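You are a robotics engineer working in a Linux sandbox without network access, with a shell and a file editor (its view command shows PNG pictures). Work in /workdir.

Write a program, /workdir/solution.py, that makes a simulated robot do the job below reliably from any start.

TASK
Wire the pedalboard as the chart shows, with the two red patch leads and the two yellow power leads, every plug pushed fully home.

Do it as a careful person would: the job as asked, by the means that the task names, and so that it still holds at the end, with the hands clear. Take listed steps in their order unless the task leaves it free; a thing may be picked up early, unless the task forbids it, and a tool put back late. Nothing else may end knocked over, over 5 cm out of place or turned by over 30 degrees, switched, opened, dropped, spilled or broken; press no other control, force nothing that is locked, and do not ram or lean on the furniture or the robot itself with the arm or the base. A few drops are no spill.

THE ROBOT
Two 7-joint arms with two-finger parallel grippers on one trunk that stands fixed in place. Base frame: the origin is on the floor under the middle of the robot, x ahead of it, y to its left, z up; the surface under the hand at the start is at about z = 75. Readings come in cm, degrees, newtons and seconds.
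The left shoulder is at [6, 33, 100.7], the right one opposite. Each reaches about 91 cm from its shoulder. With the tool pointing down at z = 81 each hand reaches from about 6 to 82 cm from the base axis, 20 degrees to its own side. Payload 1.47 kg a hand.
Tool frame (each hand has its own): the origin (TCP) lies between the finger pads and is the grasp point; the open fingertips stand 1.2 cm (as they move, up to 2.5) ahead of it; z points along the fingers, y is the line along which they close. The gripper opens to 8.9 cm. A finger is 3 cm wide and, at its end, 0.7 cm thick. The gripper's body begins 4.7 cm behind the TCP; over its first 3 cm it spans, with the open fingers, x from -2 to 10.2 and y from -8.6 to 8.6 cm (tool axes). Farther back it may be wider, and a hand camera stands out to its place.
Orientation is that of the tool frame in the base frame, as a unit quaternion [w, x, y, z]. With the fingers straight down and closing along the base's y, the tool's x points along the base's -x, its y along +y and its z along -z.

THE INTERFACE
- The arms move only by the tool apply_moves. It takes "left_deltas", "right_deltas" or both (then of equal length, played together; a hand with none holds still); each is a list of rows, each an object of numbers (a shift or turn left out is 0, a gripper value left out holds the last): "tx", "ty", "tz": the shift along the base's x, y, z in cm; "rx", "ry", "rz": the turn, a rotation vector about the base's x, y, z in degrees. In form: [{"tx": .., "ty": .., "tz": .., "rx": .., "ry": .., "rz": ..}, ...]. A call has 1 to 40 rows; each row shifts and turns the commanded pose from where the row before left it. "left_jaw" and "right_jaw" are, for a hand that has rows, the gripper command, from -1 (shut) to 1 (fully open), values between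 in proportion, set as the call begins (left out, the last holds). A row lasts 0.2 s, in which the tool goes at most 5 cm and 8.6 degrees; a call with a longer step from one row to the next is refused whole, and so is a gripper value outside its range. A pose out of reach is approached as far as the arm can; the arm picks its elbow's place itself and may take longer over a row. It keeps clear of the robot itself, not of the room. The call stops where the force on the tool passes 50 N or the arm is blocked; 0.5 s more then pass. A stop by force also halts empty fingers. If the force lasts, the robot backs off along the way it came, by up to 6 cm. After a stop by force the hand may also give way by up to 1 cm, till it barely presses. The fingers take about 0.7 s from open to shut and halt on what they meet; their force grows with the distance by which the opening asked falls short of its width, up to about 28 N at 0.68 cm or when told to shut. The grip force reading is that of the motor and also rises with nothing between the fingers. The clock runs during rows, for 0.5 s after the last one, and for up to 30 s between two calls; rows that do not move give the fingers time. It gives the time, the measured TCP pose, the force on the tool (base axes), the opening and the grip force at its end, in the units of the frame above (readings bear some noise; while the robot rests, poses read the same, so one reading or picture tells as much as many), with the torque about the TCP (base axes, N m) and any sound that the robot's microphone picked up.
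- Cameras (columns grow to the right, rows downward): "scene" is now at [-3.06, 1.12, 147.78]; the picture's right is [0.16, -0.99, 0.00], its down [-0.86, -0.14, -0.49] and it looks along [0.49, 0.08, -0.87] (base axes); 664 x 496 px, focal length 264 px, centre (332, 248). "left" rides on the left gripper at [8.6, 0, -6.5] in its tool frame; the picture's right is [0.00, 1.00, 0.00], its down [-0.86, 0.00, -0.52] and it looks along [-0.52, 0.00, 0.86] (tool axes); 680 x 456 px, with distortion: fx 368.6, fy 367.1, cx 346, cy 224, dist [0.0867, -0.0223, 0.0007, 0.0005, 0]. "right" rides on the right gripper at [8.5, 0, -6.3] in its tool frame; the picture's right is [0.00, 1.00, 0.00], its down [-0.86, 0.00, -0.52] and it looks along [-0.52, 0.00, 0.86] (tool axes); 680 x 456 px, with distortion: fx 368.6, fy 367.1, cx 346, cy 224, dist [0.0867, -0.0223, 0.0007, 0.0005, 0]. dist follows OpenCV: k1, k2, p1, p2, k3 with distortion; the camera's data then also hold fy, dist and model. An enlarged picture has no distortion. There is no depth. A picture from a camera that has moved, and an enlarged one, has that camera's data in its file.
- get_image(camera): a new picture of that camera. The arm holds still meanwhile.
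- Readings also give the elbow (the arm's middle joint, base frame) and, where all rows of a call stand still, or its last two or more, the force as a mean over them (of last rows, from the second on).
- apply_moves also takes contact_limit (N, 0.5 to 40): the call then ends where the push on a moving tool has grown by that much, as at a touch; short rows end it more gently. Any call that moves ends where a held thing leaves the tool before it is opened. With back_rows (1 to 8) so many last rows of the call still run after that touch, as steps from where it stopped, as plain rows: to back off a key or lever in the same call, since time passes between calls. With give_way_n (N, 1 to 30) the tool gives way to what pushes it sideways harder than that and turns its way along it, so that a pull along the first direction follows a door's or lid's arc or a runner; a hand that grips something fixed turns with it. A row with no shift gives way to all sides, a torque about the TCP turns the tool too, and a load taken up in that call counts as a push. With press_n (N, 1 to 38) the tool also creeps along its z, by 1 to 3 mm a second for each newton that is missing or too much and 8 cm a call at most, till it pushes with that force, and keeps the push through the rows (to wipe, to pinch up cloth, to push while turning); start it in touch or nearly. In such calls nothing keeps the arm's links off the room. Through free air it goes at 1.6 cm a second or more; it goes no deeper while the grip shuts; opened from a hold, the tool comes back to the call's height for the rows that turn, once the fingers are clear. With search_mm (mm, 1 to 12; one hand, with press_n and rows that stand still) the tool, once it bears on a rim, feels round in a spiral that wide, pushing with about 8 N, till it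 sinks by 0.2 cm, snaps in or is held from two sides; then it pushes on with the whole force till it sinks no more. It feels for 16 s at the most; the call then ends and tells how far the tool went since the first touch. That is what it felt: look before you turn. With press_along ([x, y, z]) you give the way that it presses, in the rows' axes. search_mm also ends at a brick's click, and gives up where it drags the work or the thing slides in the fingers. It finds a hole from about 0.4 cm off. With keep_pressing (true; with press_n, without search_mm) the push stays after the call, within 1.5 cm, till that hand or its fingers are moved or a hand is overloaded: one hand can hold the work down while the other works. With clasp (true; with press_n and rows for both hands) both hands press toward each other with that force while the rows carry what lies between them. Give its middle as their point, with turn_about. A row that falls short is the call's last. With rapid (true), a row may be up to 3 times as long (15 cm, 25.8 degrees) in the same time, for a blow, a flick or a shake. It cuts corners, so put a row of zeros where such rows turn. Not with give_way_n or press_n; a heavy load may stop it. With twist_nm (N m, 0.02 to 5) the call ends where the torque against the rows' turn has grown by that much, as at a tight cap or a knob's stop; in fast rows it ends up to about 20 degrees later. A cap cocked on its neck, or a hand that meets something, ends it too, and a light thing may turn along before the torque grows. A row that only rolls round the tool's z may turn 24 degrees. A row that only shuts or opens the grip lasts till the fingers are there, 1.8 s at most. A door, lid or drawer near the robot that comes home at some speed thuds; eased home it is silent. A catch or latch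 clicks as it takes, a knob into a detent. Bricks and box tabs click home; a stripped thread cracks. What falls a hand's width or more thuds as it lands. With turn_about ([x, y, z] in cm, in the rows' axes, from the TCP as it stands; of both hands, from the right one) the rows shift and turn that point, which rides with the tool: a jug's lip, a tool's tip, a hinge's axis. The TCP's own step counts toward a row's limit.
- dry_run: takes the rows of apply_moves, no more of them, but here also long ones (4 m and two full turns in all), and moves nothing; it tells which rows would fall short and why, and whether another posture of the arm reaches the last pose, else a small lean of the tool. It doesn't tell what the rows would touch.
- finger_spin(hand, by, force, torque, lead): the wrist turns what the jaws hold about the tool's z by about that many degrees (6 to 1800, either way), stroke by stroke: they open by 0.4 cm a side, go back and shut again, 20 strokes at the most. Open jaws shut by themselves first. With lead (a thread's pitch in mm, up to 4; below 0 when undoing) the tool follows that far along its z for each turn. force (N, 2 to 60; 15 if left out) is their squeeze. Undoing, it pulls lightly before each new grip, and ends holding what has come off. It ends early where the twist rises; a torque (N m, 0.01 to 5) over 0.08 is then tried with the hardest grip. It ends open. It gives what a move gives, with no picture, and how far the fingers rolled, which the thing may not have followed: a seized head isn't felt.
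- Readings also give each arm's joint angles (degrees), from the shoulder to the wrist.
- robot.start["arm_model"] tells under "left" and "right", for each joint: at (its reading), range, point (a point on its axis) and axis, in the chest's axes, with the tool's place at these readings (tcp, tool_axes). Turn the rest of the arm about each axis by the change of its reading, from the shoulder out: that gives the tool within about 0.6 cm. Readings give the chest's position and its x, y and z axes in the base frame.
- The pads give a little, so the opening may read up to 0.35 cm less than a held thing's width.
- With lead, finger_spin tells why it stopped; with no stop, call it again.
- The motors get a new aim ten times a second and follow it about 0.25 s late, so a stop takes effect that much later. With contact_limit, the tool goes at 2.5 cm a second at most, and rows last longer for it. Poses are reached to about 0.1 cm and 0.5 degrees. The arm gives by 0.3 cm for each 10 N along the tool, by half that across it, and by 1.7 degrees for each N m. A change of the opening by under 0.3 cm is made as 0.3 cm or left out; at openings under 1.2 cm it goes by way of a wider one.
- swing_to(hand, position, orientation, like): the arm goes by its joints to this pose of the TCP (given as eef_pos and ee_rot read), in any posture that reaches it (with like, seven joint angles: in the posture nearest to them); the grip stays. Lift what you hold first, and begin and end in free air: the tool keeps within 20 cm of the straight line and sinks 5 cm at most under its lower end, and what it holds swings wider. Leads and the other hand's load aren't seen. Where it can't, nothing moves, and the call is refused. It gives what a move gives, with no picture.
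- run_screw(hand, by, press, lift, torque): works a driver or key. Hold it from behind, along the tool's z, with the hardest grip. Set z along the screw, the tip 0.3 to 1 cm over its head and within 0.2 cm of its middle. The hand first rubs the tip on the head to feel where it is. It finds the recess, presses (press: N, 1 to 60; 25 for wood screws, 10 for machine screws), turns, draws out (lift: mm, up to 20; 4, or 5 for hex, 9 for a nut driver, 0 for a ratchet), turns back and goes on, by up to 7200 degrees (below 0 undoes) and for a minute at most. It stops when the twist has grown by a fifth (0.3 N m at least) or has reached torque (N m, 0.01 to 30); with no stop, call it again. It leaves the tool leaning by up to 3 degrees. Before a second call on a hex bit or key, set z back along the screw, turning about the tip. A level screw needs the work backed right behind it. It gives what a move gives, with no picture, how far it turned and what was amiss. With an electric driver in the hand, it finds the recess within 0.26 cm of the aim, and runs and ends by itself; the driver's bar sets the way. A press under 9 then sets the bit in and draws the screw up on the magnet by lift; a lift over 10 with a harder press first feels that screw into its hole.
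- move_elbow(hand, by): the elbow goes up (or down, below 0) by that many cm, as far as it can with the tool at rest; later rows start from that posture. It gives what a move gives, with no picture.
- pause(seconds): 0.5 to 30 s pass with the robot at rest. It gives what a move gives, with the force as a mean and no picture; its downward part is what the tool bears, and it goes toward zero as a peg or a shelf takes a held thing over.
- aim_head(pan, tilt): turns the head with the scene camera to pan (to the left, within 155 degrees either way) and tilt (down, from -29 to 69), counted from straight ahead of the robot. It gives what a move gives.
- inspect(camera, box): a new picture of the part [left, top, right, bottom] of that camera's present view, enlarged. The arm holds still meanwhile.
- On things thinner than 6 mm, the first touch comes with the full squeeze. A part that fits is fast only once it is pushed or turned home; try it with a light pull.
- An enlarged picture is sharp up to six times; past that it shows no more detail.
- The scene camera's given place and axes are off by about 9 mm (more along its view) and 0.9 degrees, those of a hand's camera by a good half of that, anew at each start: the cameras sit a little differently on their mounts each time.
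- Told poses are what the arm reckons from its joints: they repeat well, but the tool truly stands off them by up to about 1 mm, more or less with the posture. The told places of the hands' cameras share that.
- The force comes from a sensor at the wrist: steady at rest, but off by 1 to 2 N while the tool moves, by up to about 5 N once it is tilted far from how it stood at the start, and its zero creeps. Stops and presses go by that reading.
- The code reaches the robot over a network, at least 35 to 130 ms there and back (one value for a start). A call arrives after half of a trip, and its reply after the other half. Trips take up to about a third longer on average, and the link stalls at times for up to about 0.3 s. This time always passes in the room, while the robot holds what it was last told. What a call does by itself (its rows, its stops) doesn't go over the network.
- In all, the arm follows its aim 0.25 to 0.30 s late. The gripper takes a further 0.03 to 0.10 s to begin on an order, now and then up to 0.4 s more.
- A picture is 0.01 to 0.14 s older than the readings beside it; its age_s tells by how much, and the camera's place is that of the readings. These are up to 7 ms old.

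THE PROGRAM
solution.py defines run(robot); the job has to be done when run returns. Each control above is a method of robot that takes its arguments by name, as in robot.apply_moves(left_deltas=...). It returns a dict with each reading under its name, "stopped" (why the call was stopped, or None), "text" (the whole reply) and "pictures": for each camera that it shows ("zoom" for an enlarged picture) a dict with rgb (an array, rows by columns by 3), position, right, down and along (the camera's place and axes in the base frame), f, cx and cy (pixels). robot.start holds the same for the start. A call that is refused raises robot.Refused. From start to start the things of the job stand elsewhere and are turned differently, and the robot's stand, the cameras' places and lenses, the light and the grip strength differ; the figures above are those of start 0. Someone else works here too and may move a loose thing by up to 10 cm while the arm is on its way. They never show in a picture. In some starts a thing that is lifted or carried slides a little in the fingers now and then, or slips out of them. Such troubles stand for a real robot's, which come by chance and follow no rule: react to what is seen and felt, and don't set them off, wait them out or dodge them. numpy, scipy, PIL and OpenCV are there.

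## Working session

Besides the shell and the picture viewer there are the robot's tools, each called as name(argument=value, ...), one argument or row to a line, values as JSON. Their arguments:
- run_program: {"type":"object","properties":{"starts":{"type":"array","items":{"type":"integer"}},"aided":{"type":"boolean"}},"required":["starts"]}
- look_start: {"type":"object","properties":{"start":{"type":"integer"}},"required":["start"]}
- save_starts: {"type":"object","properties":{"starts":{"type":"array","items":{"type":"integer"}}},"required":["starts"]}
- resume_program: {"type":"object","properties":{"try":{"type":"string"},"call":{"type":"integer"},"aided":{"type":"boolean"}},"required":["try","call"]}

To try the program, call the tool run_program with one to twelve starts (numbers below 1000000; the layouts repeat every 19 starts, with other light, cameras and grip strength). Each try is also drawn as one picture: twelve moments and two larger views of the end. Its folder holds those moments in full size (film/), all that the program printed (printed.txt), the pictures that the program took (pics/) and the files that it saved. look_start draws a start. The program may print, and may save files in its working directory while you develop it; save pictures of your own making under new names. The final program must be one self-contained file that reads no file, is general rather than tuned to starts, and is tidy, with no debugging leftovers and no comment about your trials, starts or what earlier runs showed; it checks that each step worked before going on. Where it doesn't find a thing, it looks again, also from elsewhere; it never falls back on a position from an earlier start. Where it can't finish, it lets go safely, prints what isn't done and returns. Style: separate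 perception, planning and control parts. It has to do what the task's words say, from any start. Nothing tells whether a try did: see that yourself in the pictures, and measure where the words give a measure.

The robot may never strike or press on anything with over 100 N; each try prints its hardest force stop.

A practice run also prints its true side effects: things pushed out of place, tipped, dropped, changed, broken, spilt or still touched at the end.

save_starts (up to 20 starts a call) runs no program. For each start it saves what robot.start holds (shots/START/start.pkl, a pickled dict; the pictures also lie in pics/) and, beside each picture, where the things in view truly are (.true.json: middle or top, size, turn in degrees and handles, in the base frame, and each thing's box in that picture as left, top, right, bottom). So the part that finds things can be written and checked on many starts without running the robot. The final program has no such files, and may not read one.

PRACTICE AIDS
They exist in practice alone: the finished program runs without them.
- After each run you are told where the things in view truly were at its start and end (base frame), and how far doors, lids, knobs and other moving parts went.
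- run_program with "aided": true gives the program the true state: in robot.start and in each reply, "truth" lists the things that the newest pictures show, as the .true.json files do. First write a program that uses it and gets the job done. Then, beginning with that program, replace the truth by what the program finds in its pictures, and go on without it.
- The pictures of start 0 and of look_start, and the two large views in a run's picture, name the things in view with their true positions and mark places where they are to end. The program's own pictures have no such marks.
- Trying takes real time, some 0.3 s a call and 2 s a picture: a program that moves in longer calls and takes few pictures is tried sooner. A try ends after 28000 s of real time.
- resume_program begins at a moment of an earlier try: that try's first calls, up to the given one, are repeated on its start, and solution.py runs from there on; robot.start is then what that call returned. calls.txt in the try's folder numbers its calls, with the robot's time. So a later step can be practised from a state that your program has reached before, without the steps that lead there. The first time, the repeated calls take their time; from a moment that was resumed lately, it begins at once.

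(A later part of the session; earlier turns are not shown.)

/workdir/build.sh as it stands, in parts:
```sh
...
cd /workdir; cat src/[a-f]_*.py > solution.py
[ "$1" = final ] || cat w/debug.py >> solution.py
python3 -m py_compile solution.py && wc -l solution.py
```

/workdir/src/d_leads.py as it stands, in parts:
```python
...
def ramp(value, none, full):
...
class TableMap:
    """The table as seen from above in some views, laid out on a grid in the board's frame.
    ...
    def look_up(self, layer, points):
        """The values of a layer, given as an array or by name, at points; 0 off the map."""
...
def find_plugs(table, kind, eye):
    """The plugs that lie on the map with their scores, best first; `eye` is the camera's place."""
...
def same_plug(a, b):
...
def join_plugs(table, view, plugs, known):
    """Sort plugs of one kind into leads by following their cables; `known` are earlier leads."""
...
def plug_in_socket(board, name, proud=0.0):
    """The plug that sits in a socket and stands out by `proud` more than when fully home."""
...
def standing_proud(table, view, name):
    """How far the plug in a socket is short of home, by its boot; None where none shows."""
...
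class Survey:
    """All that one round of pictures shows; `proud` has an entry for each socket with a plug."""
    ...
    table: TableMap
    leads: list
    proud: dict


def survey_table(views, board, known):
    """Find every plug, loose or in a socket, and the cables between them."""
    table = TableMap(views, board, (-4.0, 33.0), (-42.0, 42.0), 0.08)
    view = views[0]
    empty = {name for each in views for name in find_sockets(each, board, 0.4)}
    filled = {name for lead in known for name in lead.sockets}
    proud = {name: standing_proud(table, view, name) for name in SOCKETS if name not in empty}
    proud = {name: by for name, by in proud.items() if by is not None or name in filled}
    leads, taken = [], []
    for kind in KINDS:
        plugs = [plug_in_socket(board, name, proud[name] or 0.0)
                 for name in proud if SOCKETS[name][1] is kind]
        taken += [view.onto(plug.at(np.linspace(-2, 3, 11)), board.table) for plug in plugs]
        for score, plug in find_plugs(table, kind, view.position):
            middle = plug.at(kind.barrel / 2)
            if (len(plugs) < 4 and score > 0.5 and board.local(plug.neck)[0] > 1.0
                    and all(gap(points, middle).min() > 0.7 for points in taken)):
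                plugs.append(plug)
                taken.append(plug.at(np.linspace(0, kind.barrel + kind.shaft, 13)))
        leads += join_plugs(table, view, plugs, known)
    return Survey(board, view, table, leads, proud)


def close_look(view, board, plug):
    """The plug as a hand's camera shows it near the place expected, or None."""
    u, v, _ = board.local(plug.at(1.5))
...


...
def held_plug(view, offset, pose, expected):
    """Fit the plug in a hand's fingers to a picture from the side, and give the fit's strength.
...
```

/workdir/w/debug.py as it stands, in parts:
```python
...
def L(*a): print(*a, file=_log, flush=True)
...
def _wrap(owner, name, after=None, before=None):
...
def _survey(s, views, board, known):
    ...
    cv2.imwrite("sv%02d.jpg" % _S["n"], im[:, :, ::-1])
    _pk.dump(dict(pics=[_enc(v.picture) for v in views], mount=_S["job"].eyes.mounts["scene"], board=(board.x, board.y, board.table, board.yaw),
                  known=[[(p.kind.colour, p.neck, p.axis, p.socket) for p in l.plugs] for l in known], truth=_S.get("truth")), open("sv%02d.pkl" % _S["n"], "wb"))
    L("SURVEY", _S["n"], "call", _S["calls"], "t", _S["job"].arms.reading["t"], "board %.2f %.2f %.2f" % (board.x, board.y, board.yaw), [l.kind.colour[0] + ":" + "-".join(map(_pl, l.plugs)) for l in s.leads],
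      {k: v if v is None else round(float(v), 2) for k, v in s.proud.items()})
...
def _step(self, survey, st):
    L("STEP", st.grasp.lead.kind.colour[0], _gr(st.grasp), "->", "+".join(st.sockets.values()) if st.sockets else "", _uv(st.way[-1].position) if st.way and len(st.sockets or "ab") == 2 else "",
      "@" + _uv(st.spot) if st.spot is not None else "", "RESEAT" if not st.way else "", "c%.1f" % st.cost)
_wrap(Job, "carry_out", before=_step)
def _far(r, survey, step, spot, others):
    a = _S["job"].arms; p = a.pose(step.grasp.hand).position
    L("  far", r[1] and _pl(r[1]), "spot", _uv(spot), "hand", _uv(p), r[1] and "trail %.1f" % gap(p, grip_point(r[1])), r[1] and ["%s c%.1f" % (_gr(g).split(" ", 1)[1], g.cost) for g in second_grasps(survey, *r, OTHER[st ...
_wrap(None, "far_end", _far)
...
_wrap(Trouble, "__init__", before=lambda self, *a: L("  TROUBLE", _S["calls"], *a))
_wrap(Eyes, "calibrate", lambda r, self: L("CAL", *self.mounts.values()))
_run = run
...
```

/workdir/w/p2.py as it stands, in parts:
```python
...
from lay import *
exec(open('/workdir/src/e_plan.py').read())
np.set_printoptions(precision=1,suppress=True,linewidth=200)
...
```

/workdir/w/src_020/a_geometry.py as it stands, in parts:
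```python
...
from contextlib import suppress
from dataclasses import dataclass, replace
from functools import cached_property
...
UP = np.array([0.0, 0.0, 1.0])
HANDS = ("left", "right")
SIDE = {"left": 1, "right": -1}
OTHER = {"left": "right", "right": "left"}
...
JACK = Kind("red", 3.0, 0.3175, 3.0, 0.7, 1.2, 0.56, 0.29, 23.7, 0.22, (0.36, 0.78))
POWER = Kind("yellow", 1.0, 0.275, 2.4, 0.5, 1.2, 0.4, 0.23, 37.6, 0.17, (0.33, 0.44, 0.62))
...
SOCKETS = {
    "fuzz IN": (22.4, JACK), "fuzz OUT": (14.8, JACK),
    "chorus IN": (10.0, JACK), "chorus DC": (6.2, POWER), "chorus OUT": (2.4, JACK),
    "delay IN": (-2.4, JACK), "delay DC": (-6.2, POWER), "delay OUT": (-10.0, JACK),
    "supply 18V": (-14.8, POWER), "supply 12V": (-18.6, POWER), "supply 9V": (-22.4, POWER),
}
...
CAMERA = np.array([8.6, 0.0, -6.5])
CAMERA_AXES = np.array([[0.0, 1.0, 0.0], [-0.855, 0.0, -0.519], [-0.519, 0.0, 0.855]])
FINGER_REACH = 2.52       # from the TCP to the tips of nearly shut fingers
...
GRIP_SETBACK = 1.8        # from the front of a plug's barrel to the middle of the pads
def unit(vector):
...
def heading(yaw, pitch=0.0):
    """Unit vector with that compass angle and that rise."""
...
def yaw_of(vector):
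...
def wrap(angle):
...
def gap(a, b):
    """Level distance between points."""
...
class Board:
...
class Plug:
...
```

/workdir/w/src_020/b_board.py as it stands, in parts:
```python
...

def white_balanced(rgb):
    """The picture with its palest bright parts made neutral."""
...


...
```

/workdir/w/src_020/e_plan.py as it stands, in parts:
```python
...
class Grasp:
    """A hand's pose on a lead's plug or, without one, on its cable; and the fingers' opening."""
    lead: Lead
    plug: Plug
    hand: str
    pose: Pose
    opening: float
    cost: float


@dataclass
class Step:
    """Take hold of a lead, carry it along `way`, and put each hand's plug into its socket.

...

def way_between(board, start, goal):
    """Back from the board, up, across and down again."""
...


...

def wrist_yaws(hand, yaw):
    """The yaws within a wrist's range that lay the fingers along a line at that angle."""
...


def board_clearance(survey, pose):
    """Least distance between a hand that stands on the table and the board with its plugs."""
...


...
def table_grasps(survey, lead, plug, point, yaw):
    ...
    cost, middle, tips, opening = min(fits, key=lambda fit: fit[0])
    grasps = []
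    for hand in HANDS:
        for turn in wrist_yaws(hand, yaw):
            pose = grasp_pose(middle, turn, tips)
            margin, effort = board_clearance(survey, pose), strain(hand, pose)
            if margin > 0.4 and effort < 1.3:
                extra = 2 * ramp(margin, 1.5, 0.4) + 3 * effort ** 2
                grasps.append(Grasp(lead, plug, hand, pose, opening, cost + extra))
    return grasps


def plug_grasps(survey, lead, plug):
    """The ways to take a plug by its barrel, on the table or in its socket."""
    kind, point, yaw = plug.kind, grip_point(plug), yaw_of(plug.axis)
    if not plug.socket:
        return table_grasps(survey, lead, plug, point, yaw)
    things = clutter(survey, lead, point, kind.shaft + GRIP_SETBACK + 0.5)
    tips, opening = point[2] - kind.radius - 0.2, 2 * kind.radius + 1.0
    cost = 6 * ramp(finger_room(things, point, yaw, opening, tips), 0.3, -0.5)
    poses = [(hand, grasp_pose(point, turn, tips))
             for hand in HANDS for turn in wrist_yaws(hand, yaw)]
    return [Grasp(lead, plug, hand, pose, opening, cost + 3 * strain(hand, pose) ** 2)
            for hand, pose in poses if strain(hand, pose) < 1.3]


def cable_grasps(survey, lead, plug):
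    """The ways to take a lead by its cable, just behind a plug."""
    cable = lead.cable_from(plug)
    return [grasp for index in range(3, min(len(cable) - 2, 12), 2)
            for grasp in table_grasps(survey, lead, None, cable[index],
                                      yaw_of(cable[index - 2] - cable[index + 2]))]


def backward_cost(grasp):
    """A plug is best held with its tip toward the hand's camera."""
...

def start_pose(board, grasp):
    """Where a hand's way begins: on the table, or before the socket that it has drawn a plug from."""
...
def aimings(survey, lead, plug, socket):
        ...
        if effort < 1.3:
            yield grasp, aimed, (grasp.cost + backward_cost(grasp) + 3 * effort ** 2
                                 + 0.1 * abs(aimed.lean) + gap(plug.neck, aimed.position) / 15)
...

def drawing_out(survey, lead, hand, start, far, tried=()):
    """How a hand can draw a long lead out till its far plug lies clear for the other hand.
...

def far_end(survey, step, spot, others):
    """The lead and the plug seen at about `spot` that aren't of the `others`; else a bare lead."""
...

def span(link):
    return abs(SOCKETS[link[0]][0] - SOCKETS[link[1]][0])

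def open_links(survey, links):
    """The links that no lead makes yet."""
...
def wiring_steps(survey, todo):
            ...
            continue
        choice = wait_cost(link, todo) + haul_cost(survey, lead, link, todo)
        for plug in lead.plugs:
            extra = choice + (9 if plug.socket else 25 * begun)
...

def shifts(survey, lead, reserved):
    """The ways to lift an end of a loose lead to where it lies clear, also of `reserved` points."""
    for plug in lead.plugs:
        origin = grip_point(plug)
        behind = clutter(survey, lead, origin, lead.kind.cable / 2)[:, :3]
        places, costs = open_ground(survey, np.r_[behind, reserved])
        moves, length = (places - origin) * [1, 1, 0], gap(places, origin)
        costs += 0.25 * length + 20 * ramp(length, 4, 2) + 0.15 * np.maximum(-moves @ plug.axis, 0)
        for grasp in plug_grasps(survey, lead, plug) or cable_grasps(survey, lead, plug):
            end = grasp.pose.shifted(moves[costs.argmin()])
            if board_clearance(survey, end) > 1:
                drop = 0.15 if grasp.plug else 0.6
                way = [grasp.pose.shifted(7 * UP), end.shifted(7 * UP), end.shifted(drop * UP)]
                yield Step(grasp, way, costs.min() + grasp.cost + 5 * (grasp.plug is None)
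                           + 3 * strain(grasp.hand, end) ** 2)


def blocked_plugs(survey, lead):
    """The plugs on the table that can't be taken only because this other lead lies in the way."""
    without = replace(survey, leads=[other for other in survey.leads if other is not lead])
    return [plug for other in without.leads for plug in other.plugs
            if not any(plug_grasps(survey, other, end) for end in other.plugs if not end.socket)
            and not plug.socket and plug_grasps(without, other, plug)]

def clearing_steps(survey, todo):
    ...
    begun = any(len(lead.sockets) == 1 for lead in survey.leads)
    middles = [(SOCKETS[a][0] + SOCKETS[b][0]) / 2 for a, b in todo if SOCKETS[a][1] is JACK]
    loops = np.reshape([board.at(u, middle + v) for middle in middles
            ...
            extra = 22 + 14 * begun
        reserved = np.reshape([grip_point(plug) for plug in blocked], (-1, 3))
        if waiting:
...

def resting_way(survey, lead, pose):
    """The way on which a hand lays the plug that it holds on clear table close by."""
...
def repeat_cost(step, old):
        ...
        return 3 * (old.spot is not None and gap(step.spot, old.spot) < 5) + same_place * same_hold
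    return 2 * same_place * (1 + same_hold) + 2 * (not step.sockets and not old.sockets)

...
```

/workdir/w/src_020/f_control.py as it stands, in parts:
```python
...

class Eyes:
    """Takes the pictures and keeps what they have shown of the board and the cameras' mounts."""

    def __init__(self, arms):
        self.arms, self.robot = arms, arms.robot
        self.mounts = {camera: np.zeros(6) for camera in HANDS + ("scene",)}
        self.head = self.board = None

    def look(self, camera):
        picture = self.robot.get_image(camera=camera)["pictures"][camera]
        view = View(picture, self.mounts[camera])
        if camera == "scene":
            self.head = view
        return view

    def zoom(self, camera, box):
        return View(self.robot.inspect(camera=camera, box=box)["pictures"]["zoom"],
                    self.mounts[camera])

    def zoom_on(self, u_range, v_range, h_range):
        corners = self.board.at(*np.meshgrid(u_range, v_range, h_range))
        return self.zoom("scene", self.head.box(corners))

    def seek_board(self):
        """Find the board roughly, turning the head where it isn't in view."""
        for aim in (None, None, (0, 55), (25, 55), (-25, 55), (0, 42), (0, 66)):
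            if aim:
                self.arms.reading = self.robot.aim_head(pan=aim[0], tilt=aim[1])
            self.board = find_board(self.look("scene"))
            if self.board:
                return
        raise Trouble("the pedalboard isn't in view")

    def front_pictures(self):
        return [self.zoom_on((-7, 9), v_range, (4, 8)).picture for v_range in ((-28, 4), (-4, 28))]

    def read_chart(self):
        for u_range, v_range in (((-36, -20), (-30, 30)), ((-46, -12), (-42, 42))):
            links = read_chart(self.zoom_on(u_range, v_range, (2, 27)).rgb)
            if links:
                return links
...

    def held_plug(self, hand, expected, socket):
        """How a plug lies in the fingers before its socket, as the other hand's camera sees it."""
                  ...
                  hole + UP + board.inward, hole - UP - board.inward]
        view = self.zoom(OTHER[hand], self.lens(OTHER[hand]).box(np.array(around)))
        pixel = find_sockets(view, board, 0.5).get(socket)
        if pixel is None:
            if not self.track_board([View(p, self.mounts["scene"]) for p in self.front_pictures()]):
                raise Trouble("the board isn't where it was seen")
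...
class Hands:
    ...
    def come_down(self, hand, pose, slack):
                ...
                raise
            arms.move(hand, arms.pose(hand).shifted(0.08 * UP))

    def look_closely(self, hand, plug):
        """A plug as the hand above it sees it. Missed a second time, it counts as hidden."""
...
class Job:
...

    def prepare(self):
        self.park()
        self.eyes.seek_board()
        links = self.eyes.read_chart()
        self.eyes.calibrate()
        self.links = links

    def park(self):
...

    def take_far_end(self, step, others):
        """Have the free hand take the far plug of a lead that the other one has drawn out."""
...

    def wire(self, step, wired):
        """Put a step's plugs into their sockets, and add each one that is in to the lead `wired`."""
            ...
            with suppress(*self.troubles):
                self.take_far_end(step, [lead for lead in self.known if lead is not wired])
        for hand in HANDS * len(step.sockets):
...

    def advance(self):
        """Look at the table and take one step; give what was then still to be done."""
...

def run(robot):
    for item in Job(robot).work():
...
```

View /tmp/t.png

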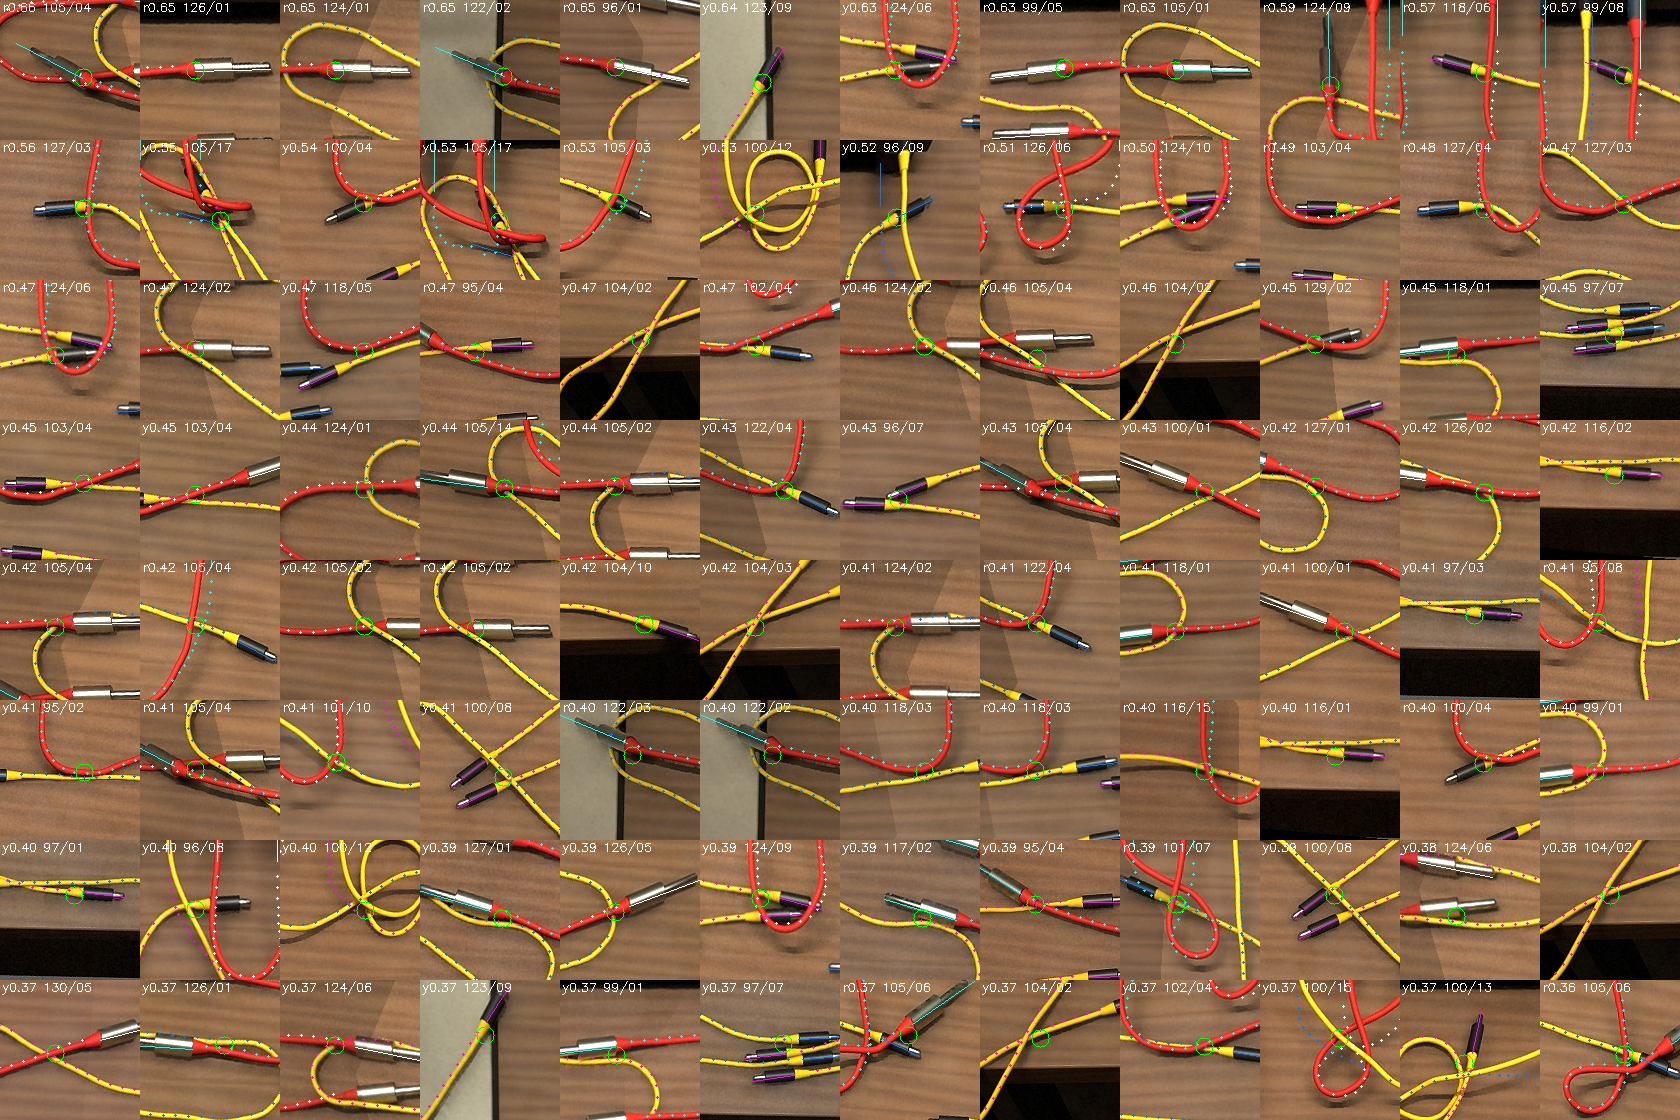

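```bash
cd /workdir && python3 - <<'EOF'
import re
# ---------- perception
d=open('src/d_leads.py').read()
a=d.index('def survey_table(');b=d.index('def close_look(')
d=d[:a]+'''def survey_table(views, board, known):
    """Find every plug, loose or in a socket, and the cables between them."""
    table = TableMap(views, board, (-4.0, 33.0), (-42.0, 42.0), 0.08)
    view, old_plugs = views[0], [plug for lead in known for plug in lead.plugs]
    empty = {name for each in views for name in find_sockets(each, board, 0.4)}
    proud = {name: standing_proud(table, view, name) for name in SOCKETS if name not in empty}
    proud = {name: by for name, by in proud.items()
             if by is not None or any(old.socket == name for old in old_plugs)}
    plugs = [plug_in_socket(board, name, by or 0.0) for name, by in proud.items()]
    taken = [view.onto(plug.at(np.linspace(-2, 3, 11)), board.table) for plug in plugs]
    found = [(score + 0.12 * any(same_plug(plug, old) for old in old_plugs), plug)
             for kind in KINDS for score, plug in find_plugs(table, kind, view.position)]
    for score, plug in sorted(found, key=lambda entry: -entry[0]):
        kind, middle = plug.kind, plug.at(plug.kind.barrel / 2)
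        if (score > 0.52 and sum(other.kind is kind for other in plugs) < 4
                and board.local(plug.neck)[0] > 1.0
                and all(gap(points, middle).min() > 0.7 for points in taken)):
            plugs.append(plug)
            taken.append(plug.at(np.linspace(0, kind.barrel + kind.shaft, 13)))
    leads = [lead for kind in KINDS for lead in
             join_plugs(table, view, [plug for plug in plugs if plug.kind is kind], known)]
    return Survey(board, view, table, leads, proud)


'''+d[b:]
d=d.replace('''    leads: list
    proud: dict

''','''    leads: list
    proud: dict

    @property
    def missing(self):
        """How many of the eight plugs weren't found."""
        return 8 - sum(len(lead.plugs) for lead in self.leads)

''')
open('src/d_leads.py','w').write(d)

d=open('src/b_board.py').read()
d=d.replace('''def white_balanced(rgb):''','''# How far a camera may sit off its told pose: shifts and turns in its own axes.
NO_MOUNT = np.zeros(6)
HAND_PLAY = (0.6, 0.6, 1.0, 0.6, 0.6, 0.6)
HEAD_PLAY = (0.6, 0.6, 1.2, 0.9, 0.9, 0.9)


def white_balanced(rgb):''',1)
d=d.rstrip('\n')+'''


def first_fit(picture, board):
    """The board as one picture of a hand's camera shows it, from a pose that may be well off."""
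    fits = [fit_sockets([picture], Board(*board.at(u, 0), board.yaw), NO_MOUNT, (3, 3, 0, 3),
                        HAND_PLAY, (7, 0.6)) for u in (0, -2, 2, -4, 4)]
    return max(fits, key=lambda fit: fit.support).board


def fit_rig(pictures, board, table_play):
    """The board by both hands' pictures and each camera's mount by it; None if they disagree."""
    fits = {hand: fit_sockets(pictures[hand], board, NO_MOUNT, (3, 3, table_play, 3), HAND_PLAY,
                              (4, 0.5)) for hand in HANDS}
    left, right = fits["left"].board, fits["right"].board
    board = Board(*np.mean([astuple(left), astuple(right)], axis=0))
    fits = {hand: fit_sockets(pictures[hand], board, fit.mount, (0.02, 0.02, 0.02, 0.05),
                              HAND_PLAY, (0.6,)) for hand, fit in fits.items()}
    fits["scene"] = fit_sockets(pictures["scene"], board, NO_MOUNT, np.zeros(4), HEAD_PLAY,
                                (7, 0.5))
    if min(fit.support for fit in fits.values()) < 16 or left.moved_from(right) > 0.7:
        return None
    return board, {camera: fit.mount for camera, fit in fits.items()}


'''
open('src/b_board.py','w').write(d)
d=open('src/a_geometry.py').read()
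d=d.replace('from dataclasses import dataclass, replace','from dataclasses import astuple, dataclass, replace')
open('src/a_geometry.py','w').write(d)

# ---------- planning
p=open('src/e_plan.py').read()
p=p.replace('''    """A hand's pose on a lead's plug or, without one, on its cable; and the fingers' opening."""
    lead: Lead
    plug: Plug
    hand: str
    pose: Pose
    opening: float
    cost: float
''','''    """A hand's pose on a lead's plug or, without one, on its cable; and the fingers' opening.

    A grasp is `backward` where the plug's tip points away from the hand's camera.
    """
    lead: Lead
    plug: Plug
    hand: str
    pose: Pose
    opening: float
    backward: bool
    cost: float
''')
p=p.replace('''def way_between(board, start, goal):''','''def overview_pose(board, hand):
    """The pose from which a hand's camera sees the table before the board."""
    return viewing_pose(board.at(5.0, 11.0 * SIDE[hand]), board.yaw - 180 * SIDE[hand], 0.0, 48.0)


def way_between(board, start, goal):''')
a=p.index('def wrist_yaws(');b=p.index('def board_clearance(')
p=p[:a]+'''def wrist_poses(point, yaw, tips):
    """The hands and poses in reach that lay the fingers along a line, also the other way round."""
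    for hand, halves in itertools.product(HANDS, range(-2, 3)):
        pose = grasp_pose(point, wrap(yaw) + 180.0 * halves, tips)
        if strain(hand, pose) < 1.2:
            yield hand, pose, halves % 2 == 1


'''+p[b:]
a=p.index('    grasps = []\n    for hand in HANDS:');b=p.index('def start_pose(')
p=p[:a]+'''    grasps = []
    for hand, pose, backward in wrist_poses(middle, yaw, tips):
        margin = board_clearance(survey, pose)
        if margin > 0.4:
            extra = 2 * ramp(margin, 1.5, 0.4) + 3 * strain(hand, pose) ** 2
            grasps.append(Grasp(lead, plug, hand, pose, opening, backward, cost + extra))
    return grasps


def plug_grasps(survey, lead, plug):
    """The ways to take a plug by its barrel, on the table or in its socket."""
    kind, point, yaw = plug.kind, grip_point(plug), yaw_of(plug.axis)
    if not plug.socket:
        return table_grasps(survey, lead, plug, point, yaw)
    things = clutter(survey, lead, point, kind.shaft + GRIP_SETBACK + 0.5)
    tips, opening = point[2] - kind.radius - 0.2, 2 * kind.radius + 1.0
    cost = 6 * ramp(finger_room(things, point, yaw, opening, tips), 0.3, -0.5)
    return [Grasp(lead, plug, hand, pose, opening, backward, cost + 3 * strain(hand, pose) ** 2)
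            for hand, pose, backward in wrist_poses(point, yaw, tips)]


def cable_grasps(survey, lead, plug, furthest):
    """The best way for each hand to take a cable on the table, up to that far behind a plug."""
    cable, best = lead.cable_from(plug), {}
    for index in range(4, min(len(cable) - 2, int(2 * furthest)), 2):
        yaw = yaw_of(cable[index - 2] - cable[index + 2])
        for grasp in table_grasps(survey, lead, None, cable[index], yaw):
            grasp.cost += 5 + 0.1 * index
            key = (grasp.hand, grasp.backward, index // 8)
            best[key] = min(best.get(key, grasp), grasp, key=lambda each: each.cost)
    return [] if plug.socket else list(best.values())


'''+p[b:]
p=p.replace('(grasp.cost + backward_cost(grasp) + 3 * effort ** 2','(grasp.cost + 3 * grasp.backward + 3 * effort ** 2')
a=p.index('def drawing_out(');b=p.index('def far_end(')
p=p[:a]+'''def lifted_pose(board, pose):
    return replace(hover_pose(board, pose, CARRY_HEIGHT), tilt=0.0, lean=0.0)


def drawing_out(survey, lead, hand, start, far, trail):
    """How a hand can draw a long lead out till its far plug lies clear for the other hand.

    `far` is where that plug lies now; it is dragged along once the hand is `trail` from it.
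    Gives the way from `start`, the spot that the plug ends at, and the cost.
    """
    board, side, loose = survey.board, SIDE[hand], loose_plugs(survey, lead)
    u, v = (grid.ravel() for grid in np.mgrid[8:27:2.0, -48:49:2.0])
    ends, spots, brush = board.at(u, v, CARRY_HEIGHT), np.tile(far, (len(u), 1)), np.zeros(len(u))
    for share in np.linspace(0.0, 1.0, 14):
        pull = (start.position + share * (ends - start.position) - spots) * [1, 1, 0]
        drag = np.maximum(np.linalg.norm(pull, axis=1) - trail, 0)
        spots = spots + drag[:, None] * unit(pull)
        brush = np.maximum(brush, (drag > 0.5) * ramp(nearest_gap(spots, loose), 4.0, 1.5))
    costs = (ground_cost(survey, clutter(survey, lead), spots) + 0.08 * gap(spots, far) + 5 * brush
             + 0.6 * (trail - gap(spots, ends))
             + 10 * ramp(side * (v - board.local(spots)[:, 1]), 0.85 * trail, 15)
             + 3 * reach_strain(hand, ends) ** 2 + 3 * reach_strain(OTHER[hand], spots) ** 2)
    best = costs.argmin()
    way = [lifted_pose(board, start), Pose(ends[best], board.yaw + 60 * side)]
    return way, spots[best], costs[best]


def hanging_up(survey, lead, hand, start, tried=()):
    """How a hand can hang a long lead up and lay its far plug down clear for the other hand.

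    `tried` are places where that plug was no good. Gives the way, the spot and the cost.
    """
    board, side = survey.board, SIDE[hand]
    yaw = board.yaw + 70 * side
    spots, costs = open_ground(survey, clutter(survey, lead))
    arc = np.array([out * heading(yaw) + up * UP
                    for out, up in ((7, 43), (15, 38), (23, 29), (TRAIL, CARRY_HEIGHT))])
    costs += (3 * reach_strain(hand, spots[:, None] + arc).max(1) ** 2
              + 3 * reach_strain(OTHER[hand], spots) ** 2
              + 6 * ramp(abs(side * board.local(spots)[:, 1] - 4), 10, 20)
              + 8 * ramp(nearest_gap(spots, np.reshape(tried, (-1, 3))), 7.0, 3.0))
    spot = spots[costs.argmin()]
    return [lifted_pose(board, start)] + [Pose(spot + step, yaw) for step in arc], spot, costs.min()


def two_handed(survey, lead, plug, link):
    """The ways to begin a long lead at this plug's end, for both hands to wire it together.

    It is drawn out only where that opens its bend and leaves the far plug pointing away.
    """
    board, ends = survey.board, [other for other in lead.plugs if other is not plug]
    sockets = dict(zip(HANDS, sorted(link, key=lambda name: -SOCKETS[name][0])))
    for grasp in plug_grasps(survey, lead, plug) + cable_grasps(survey, lead, plug, 9.0):
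        if grasp.backward:
            continue
        hand, start = grasp.hand, start_pose(board, grasp)
        way, spot, cost = hanging_up(survey, lead, hand, start)
        yield Step(grasp, way, grasp.cost + cost + 6, sockets, spot)
        for end in ends:
            trail = TRAIL - gap(grasp.pose.position, grip_point(plug))
            way, spot, cost = drawing_out(survey, lead, hand, start, grip_point(end), trail)
            if (abs(winding(lead, plug) + way[-1].yaw - start.yaw) < 130
                    and end.axis @ unit(way[-1].position - end.neck) < 0.2):
                yield Step(grasp, way, grasp.cost + cost, sockets, spot)


'''+p[b:]
a=p.index('def far_end(');b=p.index('def span(')
p=p[:a]+'''def far_end(survey, spot, others):
    """The yellow lead and plug seen at about `spot` that aren't of the `others`; else two Nones."""
    strangers = [plug for lead in others for plug in lead.plugs]
    seen = [(gap(grip_point(plug), spot) + 8 * (len(lead.plugs) - 1), lead, plug)
            for lead in survey.leads if lead.kind is POWER and not lead.sockets
            for plug in lead.plugs if not any(same_plug(plug, other) for other in strangers)]
    distance, lead, plug = min(seen, key=lambda entry: entry[0], default=(np.inf, None, None))
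    return (lead, plug) if distance < 20 else (None, None)


def second_grasps(survey, lead, plug, hand, partner):
    """A hand's grasps on a plug that keep well to its side of the other hand's pose, best first."""
    board = survey.board
    apart = SIDE[hand] * (board.local(plug.neck) - board.local(partner.position))[1]
    grasps = [replace(grasp, cost=grasp.cost + 3 * grasp.backward)
              for grasp in plug_grasps(survey, lead, plug)
              if grasp.hand == hand and apart > 14 + 7 * grasp.backward]
    return sorted(grasps, key=lambda grasp: grasp.cost)


'''+p[b:]
p=p.replace('''def open_links(survey, links):''','''def loop_ground(board, link):
    """Points of the table that a link's lead will hang over."""
    (left, kind), (right, _) = SOCKETS[link[0]], SOCKETS[link[1]]
    reach = 4 + np.sqrt(kind.cable ** 2 - span(link) ** 2) / 2
    return board.at(*np.meshgrid(np.arange(4, reach), np.linspace(left, right, 20))).reshape(-1, 3)


def open_links(survey, links):''')
p=p.replace('''        choice = wait_cost(link, todo) + haul_cost(survey, lead, link, todo)
''','''        covered = nearest_gap(loose_plugs(survey, lead), loop_ground(survey.board, link))
        choice = (wait_cost(link, todo) + haul_cost(survey, lead, link, todo)
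                  + 5 * ramp(covered, 2.5, 0.5).sum())
''')
a=p.index('def shifts(');b=p.index('def blocked_plugs(')
p=p[:a]+'''def shifts(survey, lead, reserved):
    """The ways to lift an end of a loose lead to where it lies clear, also of `reserved` points."""
    lift = UP * (7.0 if survey.proud else 3.5)
    for plug in lead.plugs:
        origin = grip_point(plug)
        behind = clutter(survey, lead, origin, lead.kind.cable / 2)[:, :3]
        places, costs = open_ground(survey, np.r_[behind, reserved])
        moves, length = (places - origin) * [1, 1, 0], gap(places, origin)
        costs += 0.25 * length + 20 * ramp(length, 4, 2) + 0.15 * np.maximum(-moves @ plug.axis, 0)
        for grasp in (plug_grasps(survey, lead, plug)
                      + cable_grasps(survey, lead, plug, lead.kind.cable / 2)):
            end = grasp.pose.shifted(moves[costs.argmin()])
            if board_clearance(survey, end) > 1:
                drop = UP * (0.15 if grasp.plug else 0.6)
                way = [grasp.pose.shifted(lift), end.shifted(lift), end.shifted(drop)]
                yield Step(grasp, way, costs.min() + grasp.cost + 3 * strain(grasp.hand, end) ** 2)


'''+p[b:]
a=p.index('    middles = [(SOCKETS[a][0]');b=p.index('        reserved = np.reshape([grip_point')
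p=p[:a]+'''    loops = np.reshape([loop_ground(board, link) for link in todo if SOCKETS[link[0]][1] is JACK],
                       (-1, 3))
    for lead in survey.leads:
        if lead.sockets or not any(SOCKETS[link[0]][1] is lead.kind for link in todo):
            continue
        waiting, blocked = lead.kind is POWER and len(loops) > 0, blocked_plugs(survey, lead)
        if waiting and all(nearest_gap(grip_point(plug), loops) < 3.5 for plug in lead.plugs):
            extra = -6 + 18 * begun
        elif lead.kind is JACK and not any(plug_grasps(survey, lead, plug) for plug in lead.plugs):
            extra = 4 + 14 * begun
        elif blocked:
            extra = 10
        else:
            extra = 22 + 14 * begun
'''+p[b:]
p=p.replace('''        return [plug for other in without''','XXXX')
p=p.replace('''    return [plug for other in without.leads for plug in other.plugs
''','''    return [plug for other in without.leads if other.kind is JACK for plug in other.plugs
''')
p=p.replace('"""The plugs on the table that can\'t be taken only because this other lead lies in the way."""','"""The red plugs on the table that can\'t be taken only because this lead lies in the way."""')
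p=p.replace('''def resting_way(survey, lead, pose):''','''def touching_pose(survey):
    """A hand and a pose with its fingertips on the barest part of the table."""
    places, _ = open_ground(survey, clutter(survey))
    brink = survey.table.look_up(survey.table.inland, places)
    place = places[np.minimum(nearest_gap(places, clutter(survey)), brink).argmax()]
    hand = min(HANDS, key=lambda hand: reach_strain(hand, place))
    return hand, grasp_pose(place, PARKED[hand].yaw, survey.board.table)


def resting_way(survey, lead, pose):''')
p=p.replace('return 2 * same_place * (1 + same_hold) + 2 *','return 3 * same_place * (1 + same_hold) + 2 *')
open('src/e_plan.py','w').write(p)

# ---------- control
s=open('src/f_control.py').read()
a=s.index('class Eyes:');b=s.index('    def held_plug(self, hand, expected, socket):')
s=s[:a]+'''class Eyes:
    """Takes the pictures and keeps what they have shown of the board and the cameras' mounts."""

    def __init__(self, arms):
        self.arms, self.robot = arms, arms.robot
        self.mounts = {camera: NO_MOUNT for camera in HANDS + ("scene",)}
        self.head = self.board = None

    def look(self, camera):
        picture = self.robot.get_image(camera=camera)["pictures"][camera]
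        if camera == "scene":
            self.head = picture
        return View(picture, self.mounts[camera])

    def lens(self, camera):
        """The geometry of a camera where it stands now."""
        if camera == "scene":
            return View(self.head, self.mounts[camera])
        pose = self.arms.pose(camera)
        right, down, along = CAMERA_AXES @ pose.axes.T
        return View(dict(self.robot.start["pictures"][camera], right=right, down=down, along=along,
                         position=pose.position + pose.axes @ CAMERA), self.mounts[camera])

    def zoom(self, camera, points):
        """An enlarged view of the part of a camera's picture that holds the points."""
        reply = self.robot.inspect(camera=camera, box=self.lens(camera).box(points))
        return View(reply["pictures"]["zoom"], self.mounts[camera])

    def zoom_on(self, camera, u_range, v_range, h_range):
        return self.zoom(camera, self.board.at(*np.meshgrid(u_range, v_range, h_range)))

    def front_views(self):
        return [self.zoom_on("scene", (-7, 9), v_range, (4, 8)) for v_range in ((-28, 4), (-4, 28))]

    def table_views(self, camera):
        return [self.zoom_on(camera, (-1, 30), (v - 15, v + 15), (0, 6)) for v in (0, 24, -24)]

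    def seek_board(self):
        """The board's rough pose; the head turns where the board isn't in view."""
        for aim in (None, None, (0, 55), (25, 55), (-25, 55), (0, 42), (0, 66)):
            if aim:
                self.arms.reading = self.robot.aim_head(pan=aim[0], tilt=aim[1])
            board = find_board(self.look("scene"))
            if board:
                return board
        raise Trouble("the pedalboard isn't in view")

    def read_chart(self):
        for u_range, v_range in (((-36, -20), (-30, 30)), ((-46, -12), (-42, 42))):
            links = read_chart(self.zoom_on("scene", u_range, v_range, (2, 27)).rgb)
            if links:
                return links
        raise Trouble("the chart can't be read")

    def picture_sockets(self):
        """Pictures of the sockets by each camera, those of the hands from many sides."""
        pictures = {"scene": [view.picture for view in self.front_views()]}
        self.board = fit_sockets(pictures["scene"], self.board, NO_MOUNT, (3, 3, 0, 3),
                                 (0, 0, 1.5, 0, 0, 1), (7, 0.6)).board
        for hand in HANDS:
            pictures[hand] = []
            for number in range(6):
                self.arms.move(hand, calibration_pose(self.board, hand, number))
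                pictures[hand].append(self.look(hand).picture)
                if number == 0:
                    self.board = first_fit(pictures[hand][0], self.board)
            self.arms.park(hand)
        pictures["scene"] += [view.picture for view in self.front_views()]
        return pictures

    def calibrate(self, pictures, table_play):
        rig = fit_rig(pictures, self.board, table_play)
        if not rig:
            raise Trouble("the cameras don't agree on the sockets")
        self.board, self.mounts = rig

    def track_board(self, views, slacks=(0.6,)):
        """Bring the board's pose up to date; False where too few sockets show near their places."""
        fit = fit_sockets([view.picture for view in views], self.board, self.mounts["scene"],
                          (0.3, 0.3, 0, 0.5), np.zeros(6), slacks)
        if fit.support >= 2 and fit.board.moved_from(self.board) > 0.06:
            self.board = fit.board
        return fit.support >= 2

    def survey(self, known):
        """Survey the table from the head, and follow the board however far it has gone."""
        views = self.table_views("scene")
        if not self.track_board(views):
            self.board = replace(self.seek_board(), table=self.board.table)
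            views = self.table_views("scene")
            if not self.track_board(views, (1.0, 0.6)) and not self.track_board(views, (4, 0.6)):
                raise Trouble("the sockets aren't in view")
        return survey_table(views, self.board, known)

    def glance(self, camera, known):
        """Survey the table with any camera, the board taken to stand where it stood."""
        return survey_table(self.table_views(camera), self.board, known)

'''+s[b:]
s=s.replace("view = self.zoom(OTHER[hand], self.lens(OTHER[hand]).box(np.array(around)))","view = self.zoom(OTHER[hand], np.array(around))")
s=s.replace('if not self.track_board([View(p, self.mounts["scene"]) for p in self.front_pictures()]):','if not self.track_board(self.front_views()):')
s=s.replace('''    def look_closely(self, hand, plug):''','''    def feel_table(self, hand, pose):
        """The table's height, by a touch of the fingertips at about that pose."""
        self.held[hand] = None
        try:
            self.arms.set_fingers(hand, 2.4)
            self.come_down(hand, pose.shifted(-0.8 * UP), 1.6)
            return self.arms.pose(hand).position[2] - FINGER_REACH - BACK_OFF
        finally:
            self.let_go(hand)

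    def look_closely(self, hand, plug):''')
s=s.replace("arms.move(hand, arms.pose(hand).shifted(0.08 * UP))","arms.move(hand, arms.pose(hand).shifted(BACK_OFF * UP))")
s=s.replace("in the way\n\n\nclass Trouble","in the way\nBACK_OFF = 0.08           # by which fingertips rise off what they have touched\n\n\nclass Trouble")
s=s.replace('''        self.eyes.seek_board()
        links = self.eyes.read_chart()
        self.eyes.calibrate()
        self.links = links
''','''        eyes.board = eyes.seek_board()
        links = eyes.read_chart()
        pictures = eyes.picture_sockets()
        eyes.calibrate(pictures, 0.5)
        table = self.hands.feel_table(*touching_pose(eyes.glance("scene", [])))
        eyes.board = replace(eyes.board, table=table)
        eyes.calibrate(pictures, 0.01)
        self.links = links
''')
s=s.replace('''    def prepare(self):
        self.park()
''','''    def prepare(self):
        """Read the chart, and measure the board, the table and the cameras' mounts."""
        eyes = self.eyes
        self.park()
''')
a=s.index('    def take_far_end(');b=s.index('    def wire(')
s=s[:a]+'''    def take_both_ends(self, step, others):
        """Have the free hand take the far plug of a lead that the other one has drawn out.

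        A hand that has only the cable then lets go, and takes its own plug in the same way.
        """
        arms, hands, hand, spot, tried = self.arms, self.hands, step.grasp.hand, step.spot, []
        for patience in (5, 7, 9, 12, 15, 20):
            survey = self.eyes.glance("scene", others)
            lead, plug = far_end(survey, spot, others)
            grasps = second_grasps(survey, lead, plug, OTHER[hand], arms.pose(hand)) if plug else []
            grasp = next((g for g in grasps if g.cost < patience and self.feasible(g)), None)
            if grasp:
                try:
                    hands.take(grasp)
                except self.troubles:
                    hands.let_go(grasp.hand)
                    continue
                if hands.holds(hand):
                    return
                with suppress(Trouble):
                    arms.carry({hand: [hover_pose(survey.board, arms.pose(hand), 6.0)]})
                hands.let_go(hand)
                hand = grasp.hand
            else:
                tried.append(grip_point(plug) if plug else spot)
            way, spot, _ = hanging_up(survey, lead, hand, arms.pose(hand), tried)
            arms.carry({hand: way})

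'''+s[b:]
s=s.replace("self.take_far_end(step,","self.take_both_ends(step,")
a=s.index('    def advance(self):');b=s.index('def run(robot):')
s=s[:a]+'''    def look_round(self):
        """Survey the table from the head and, while plugs are missing, from the hands too."""
        survey = self.eyes.survey(self.known)
        for hand in HANDS:
            if survey.missing:
                with suppress(*self.troubles):
                    self.arms.move(hand, overview_pose(survey.board, hand))
                    survey = min(survey, self.eyes.glance(hand, self.known),
                                 key=lambda each: each.missing)
                self.park()
        self.known = survey.leads
        return survey

    def advance(self, survey):
        """Take the best step that the arms can make; False where there is none."""
        steps = next_steps(survey, self.links, self.unseated(survey), self.taken)
        step = next((step for step in steps[:40] if self.feasible(step.grasp, step.way)), None)
        if step:
            self.taken.append(step)
            with suppress(*self.troubles):
                self.carry_out(survey, step)
            for hand in list(self.hands.held):
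                self.hands.let_go(hand)
        return step is not None

    def work(self):
        """Do the job, and give what is left undone."""
        undone, idle = ["the board and its chart weren't made out"], 0
        while idle < 4:
            idle += 1
            with suppress(*self.troubles):
                if not self.links:
                    self.prepare()
                survey = self.look_round()
                undone = [f"no lead joins {a} and {b}" for a, b in open_links(survey, self.links)]
                undone += [f"the plug in {name} isn't fully home" for name in self.unseated(survey)]
                if not undone or len(self.taken) == MOST_STEPS:
                    break
                if self.advance(survey):
                    idle = 0
            self.park()
        return undone


'''+s[b:]
open('src/f_control.py','w').write(s)

g=open('w/debug.py').read()
g=g.replace('def _far(r, survey, step, spot, others):\n    a = _S["job"].arms; p = a.pose(step.grasp.hand).position','def _far(r, survey, spot, others):\n    a = _S["job"].arms; hand = list(_S["job"].hands.held)[0]; p = a.pose(hand).position')
g=g.replace('OTHER[step.grasp.hand], a.pose(step.grasp.hand))','OTHER[hand], a.pose(hand))')
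g=g.replace('_wrap(Eyes, "calibrate", lambda r, self: L("CAL", *self.mounts.values()))','''_wrap(Eyes, "calibrate", lambda r, self, *a: (L("CAL table %.2f" % self.board.table, *self.mounts.values()), _pk.dump(self.mounts, open("mounts.pkl", "wb"))))
_wrap(Eyes, "glance", before=lambda self, camera, known: _S.__setitem__("cam", camera))
_wrap(Eyes, "survey", before=lambda self, known: _S.__setitem__("cam", "scene"))''')
g=g.replace('mount=_S["job"].eyes.mounts["scene"]','mount=_S["job"].eyes.mounts[_S["cam"]]')
g=g.replace('L("SURVEY", _S["n"], "call"','L("SURVEY" if _S["cam"] == "scene" else "HANDVIEW", _S["n"], "call"')
g=g.replace('"RESEAT" if not st.way else "",','"RESEAT" if not st.way else "HANG" if len(st.sockets or "") == 2 and len(st.way) > 2 else "",')
open('w/debug.py','w').write(g)
EOF
grep -n 'backward_cost\|wrist_yaws\|XXXX' src/*.py; ./build.sh; python3 w/p2.py $(seq 0 14) 16 17 18 runs/020_start115/sv0[68].pkl runs/020_start116/sv0[58].pkl runs/020_start116/sv13.pkl runs/020_start124/sv{02,06,13}.pkl runs/020_start122/sv09.pkl runs/020_start117/sv0[68].pkl runs/020_start118/sv0[68].pkl| cut -c1-230
```

```text
2021 solution.pyTraceback (most recent call last):
  File "/workdir/w/p2.py", line 31, in <module>
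    st=next_steps(s,LINKS,[],[])
  File "<string>", line 568, in next_steps
  File "<string>", line 479, in wiring_steps
  File "<string>", line 479, in <genexpr>
  File "<string>", line 395, in two_handed
  File "<string>", line 282, in start_pose
AttributeError: 'NoneType' object has no attribute 'socket'
```

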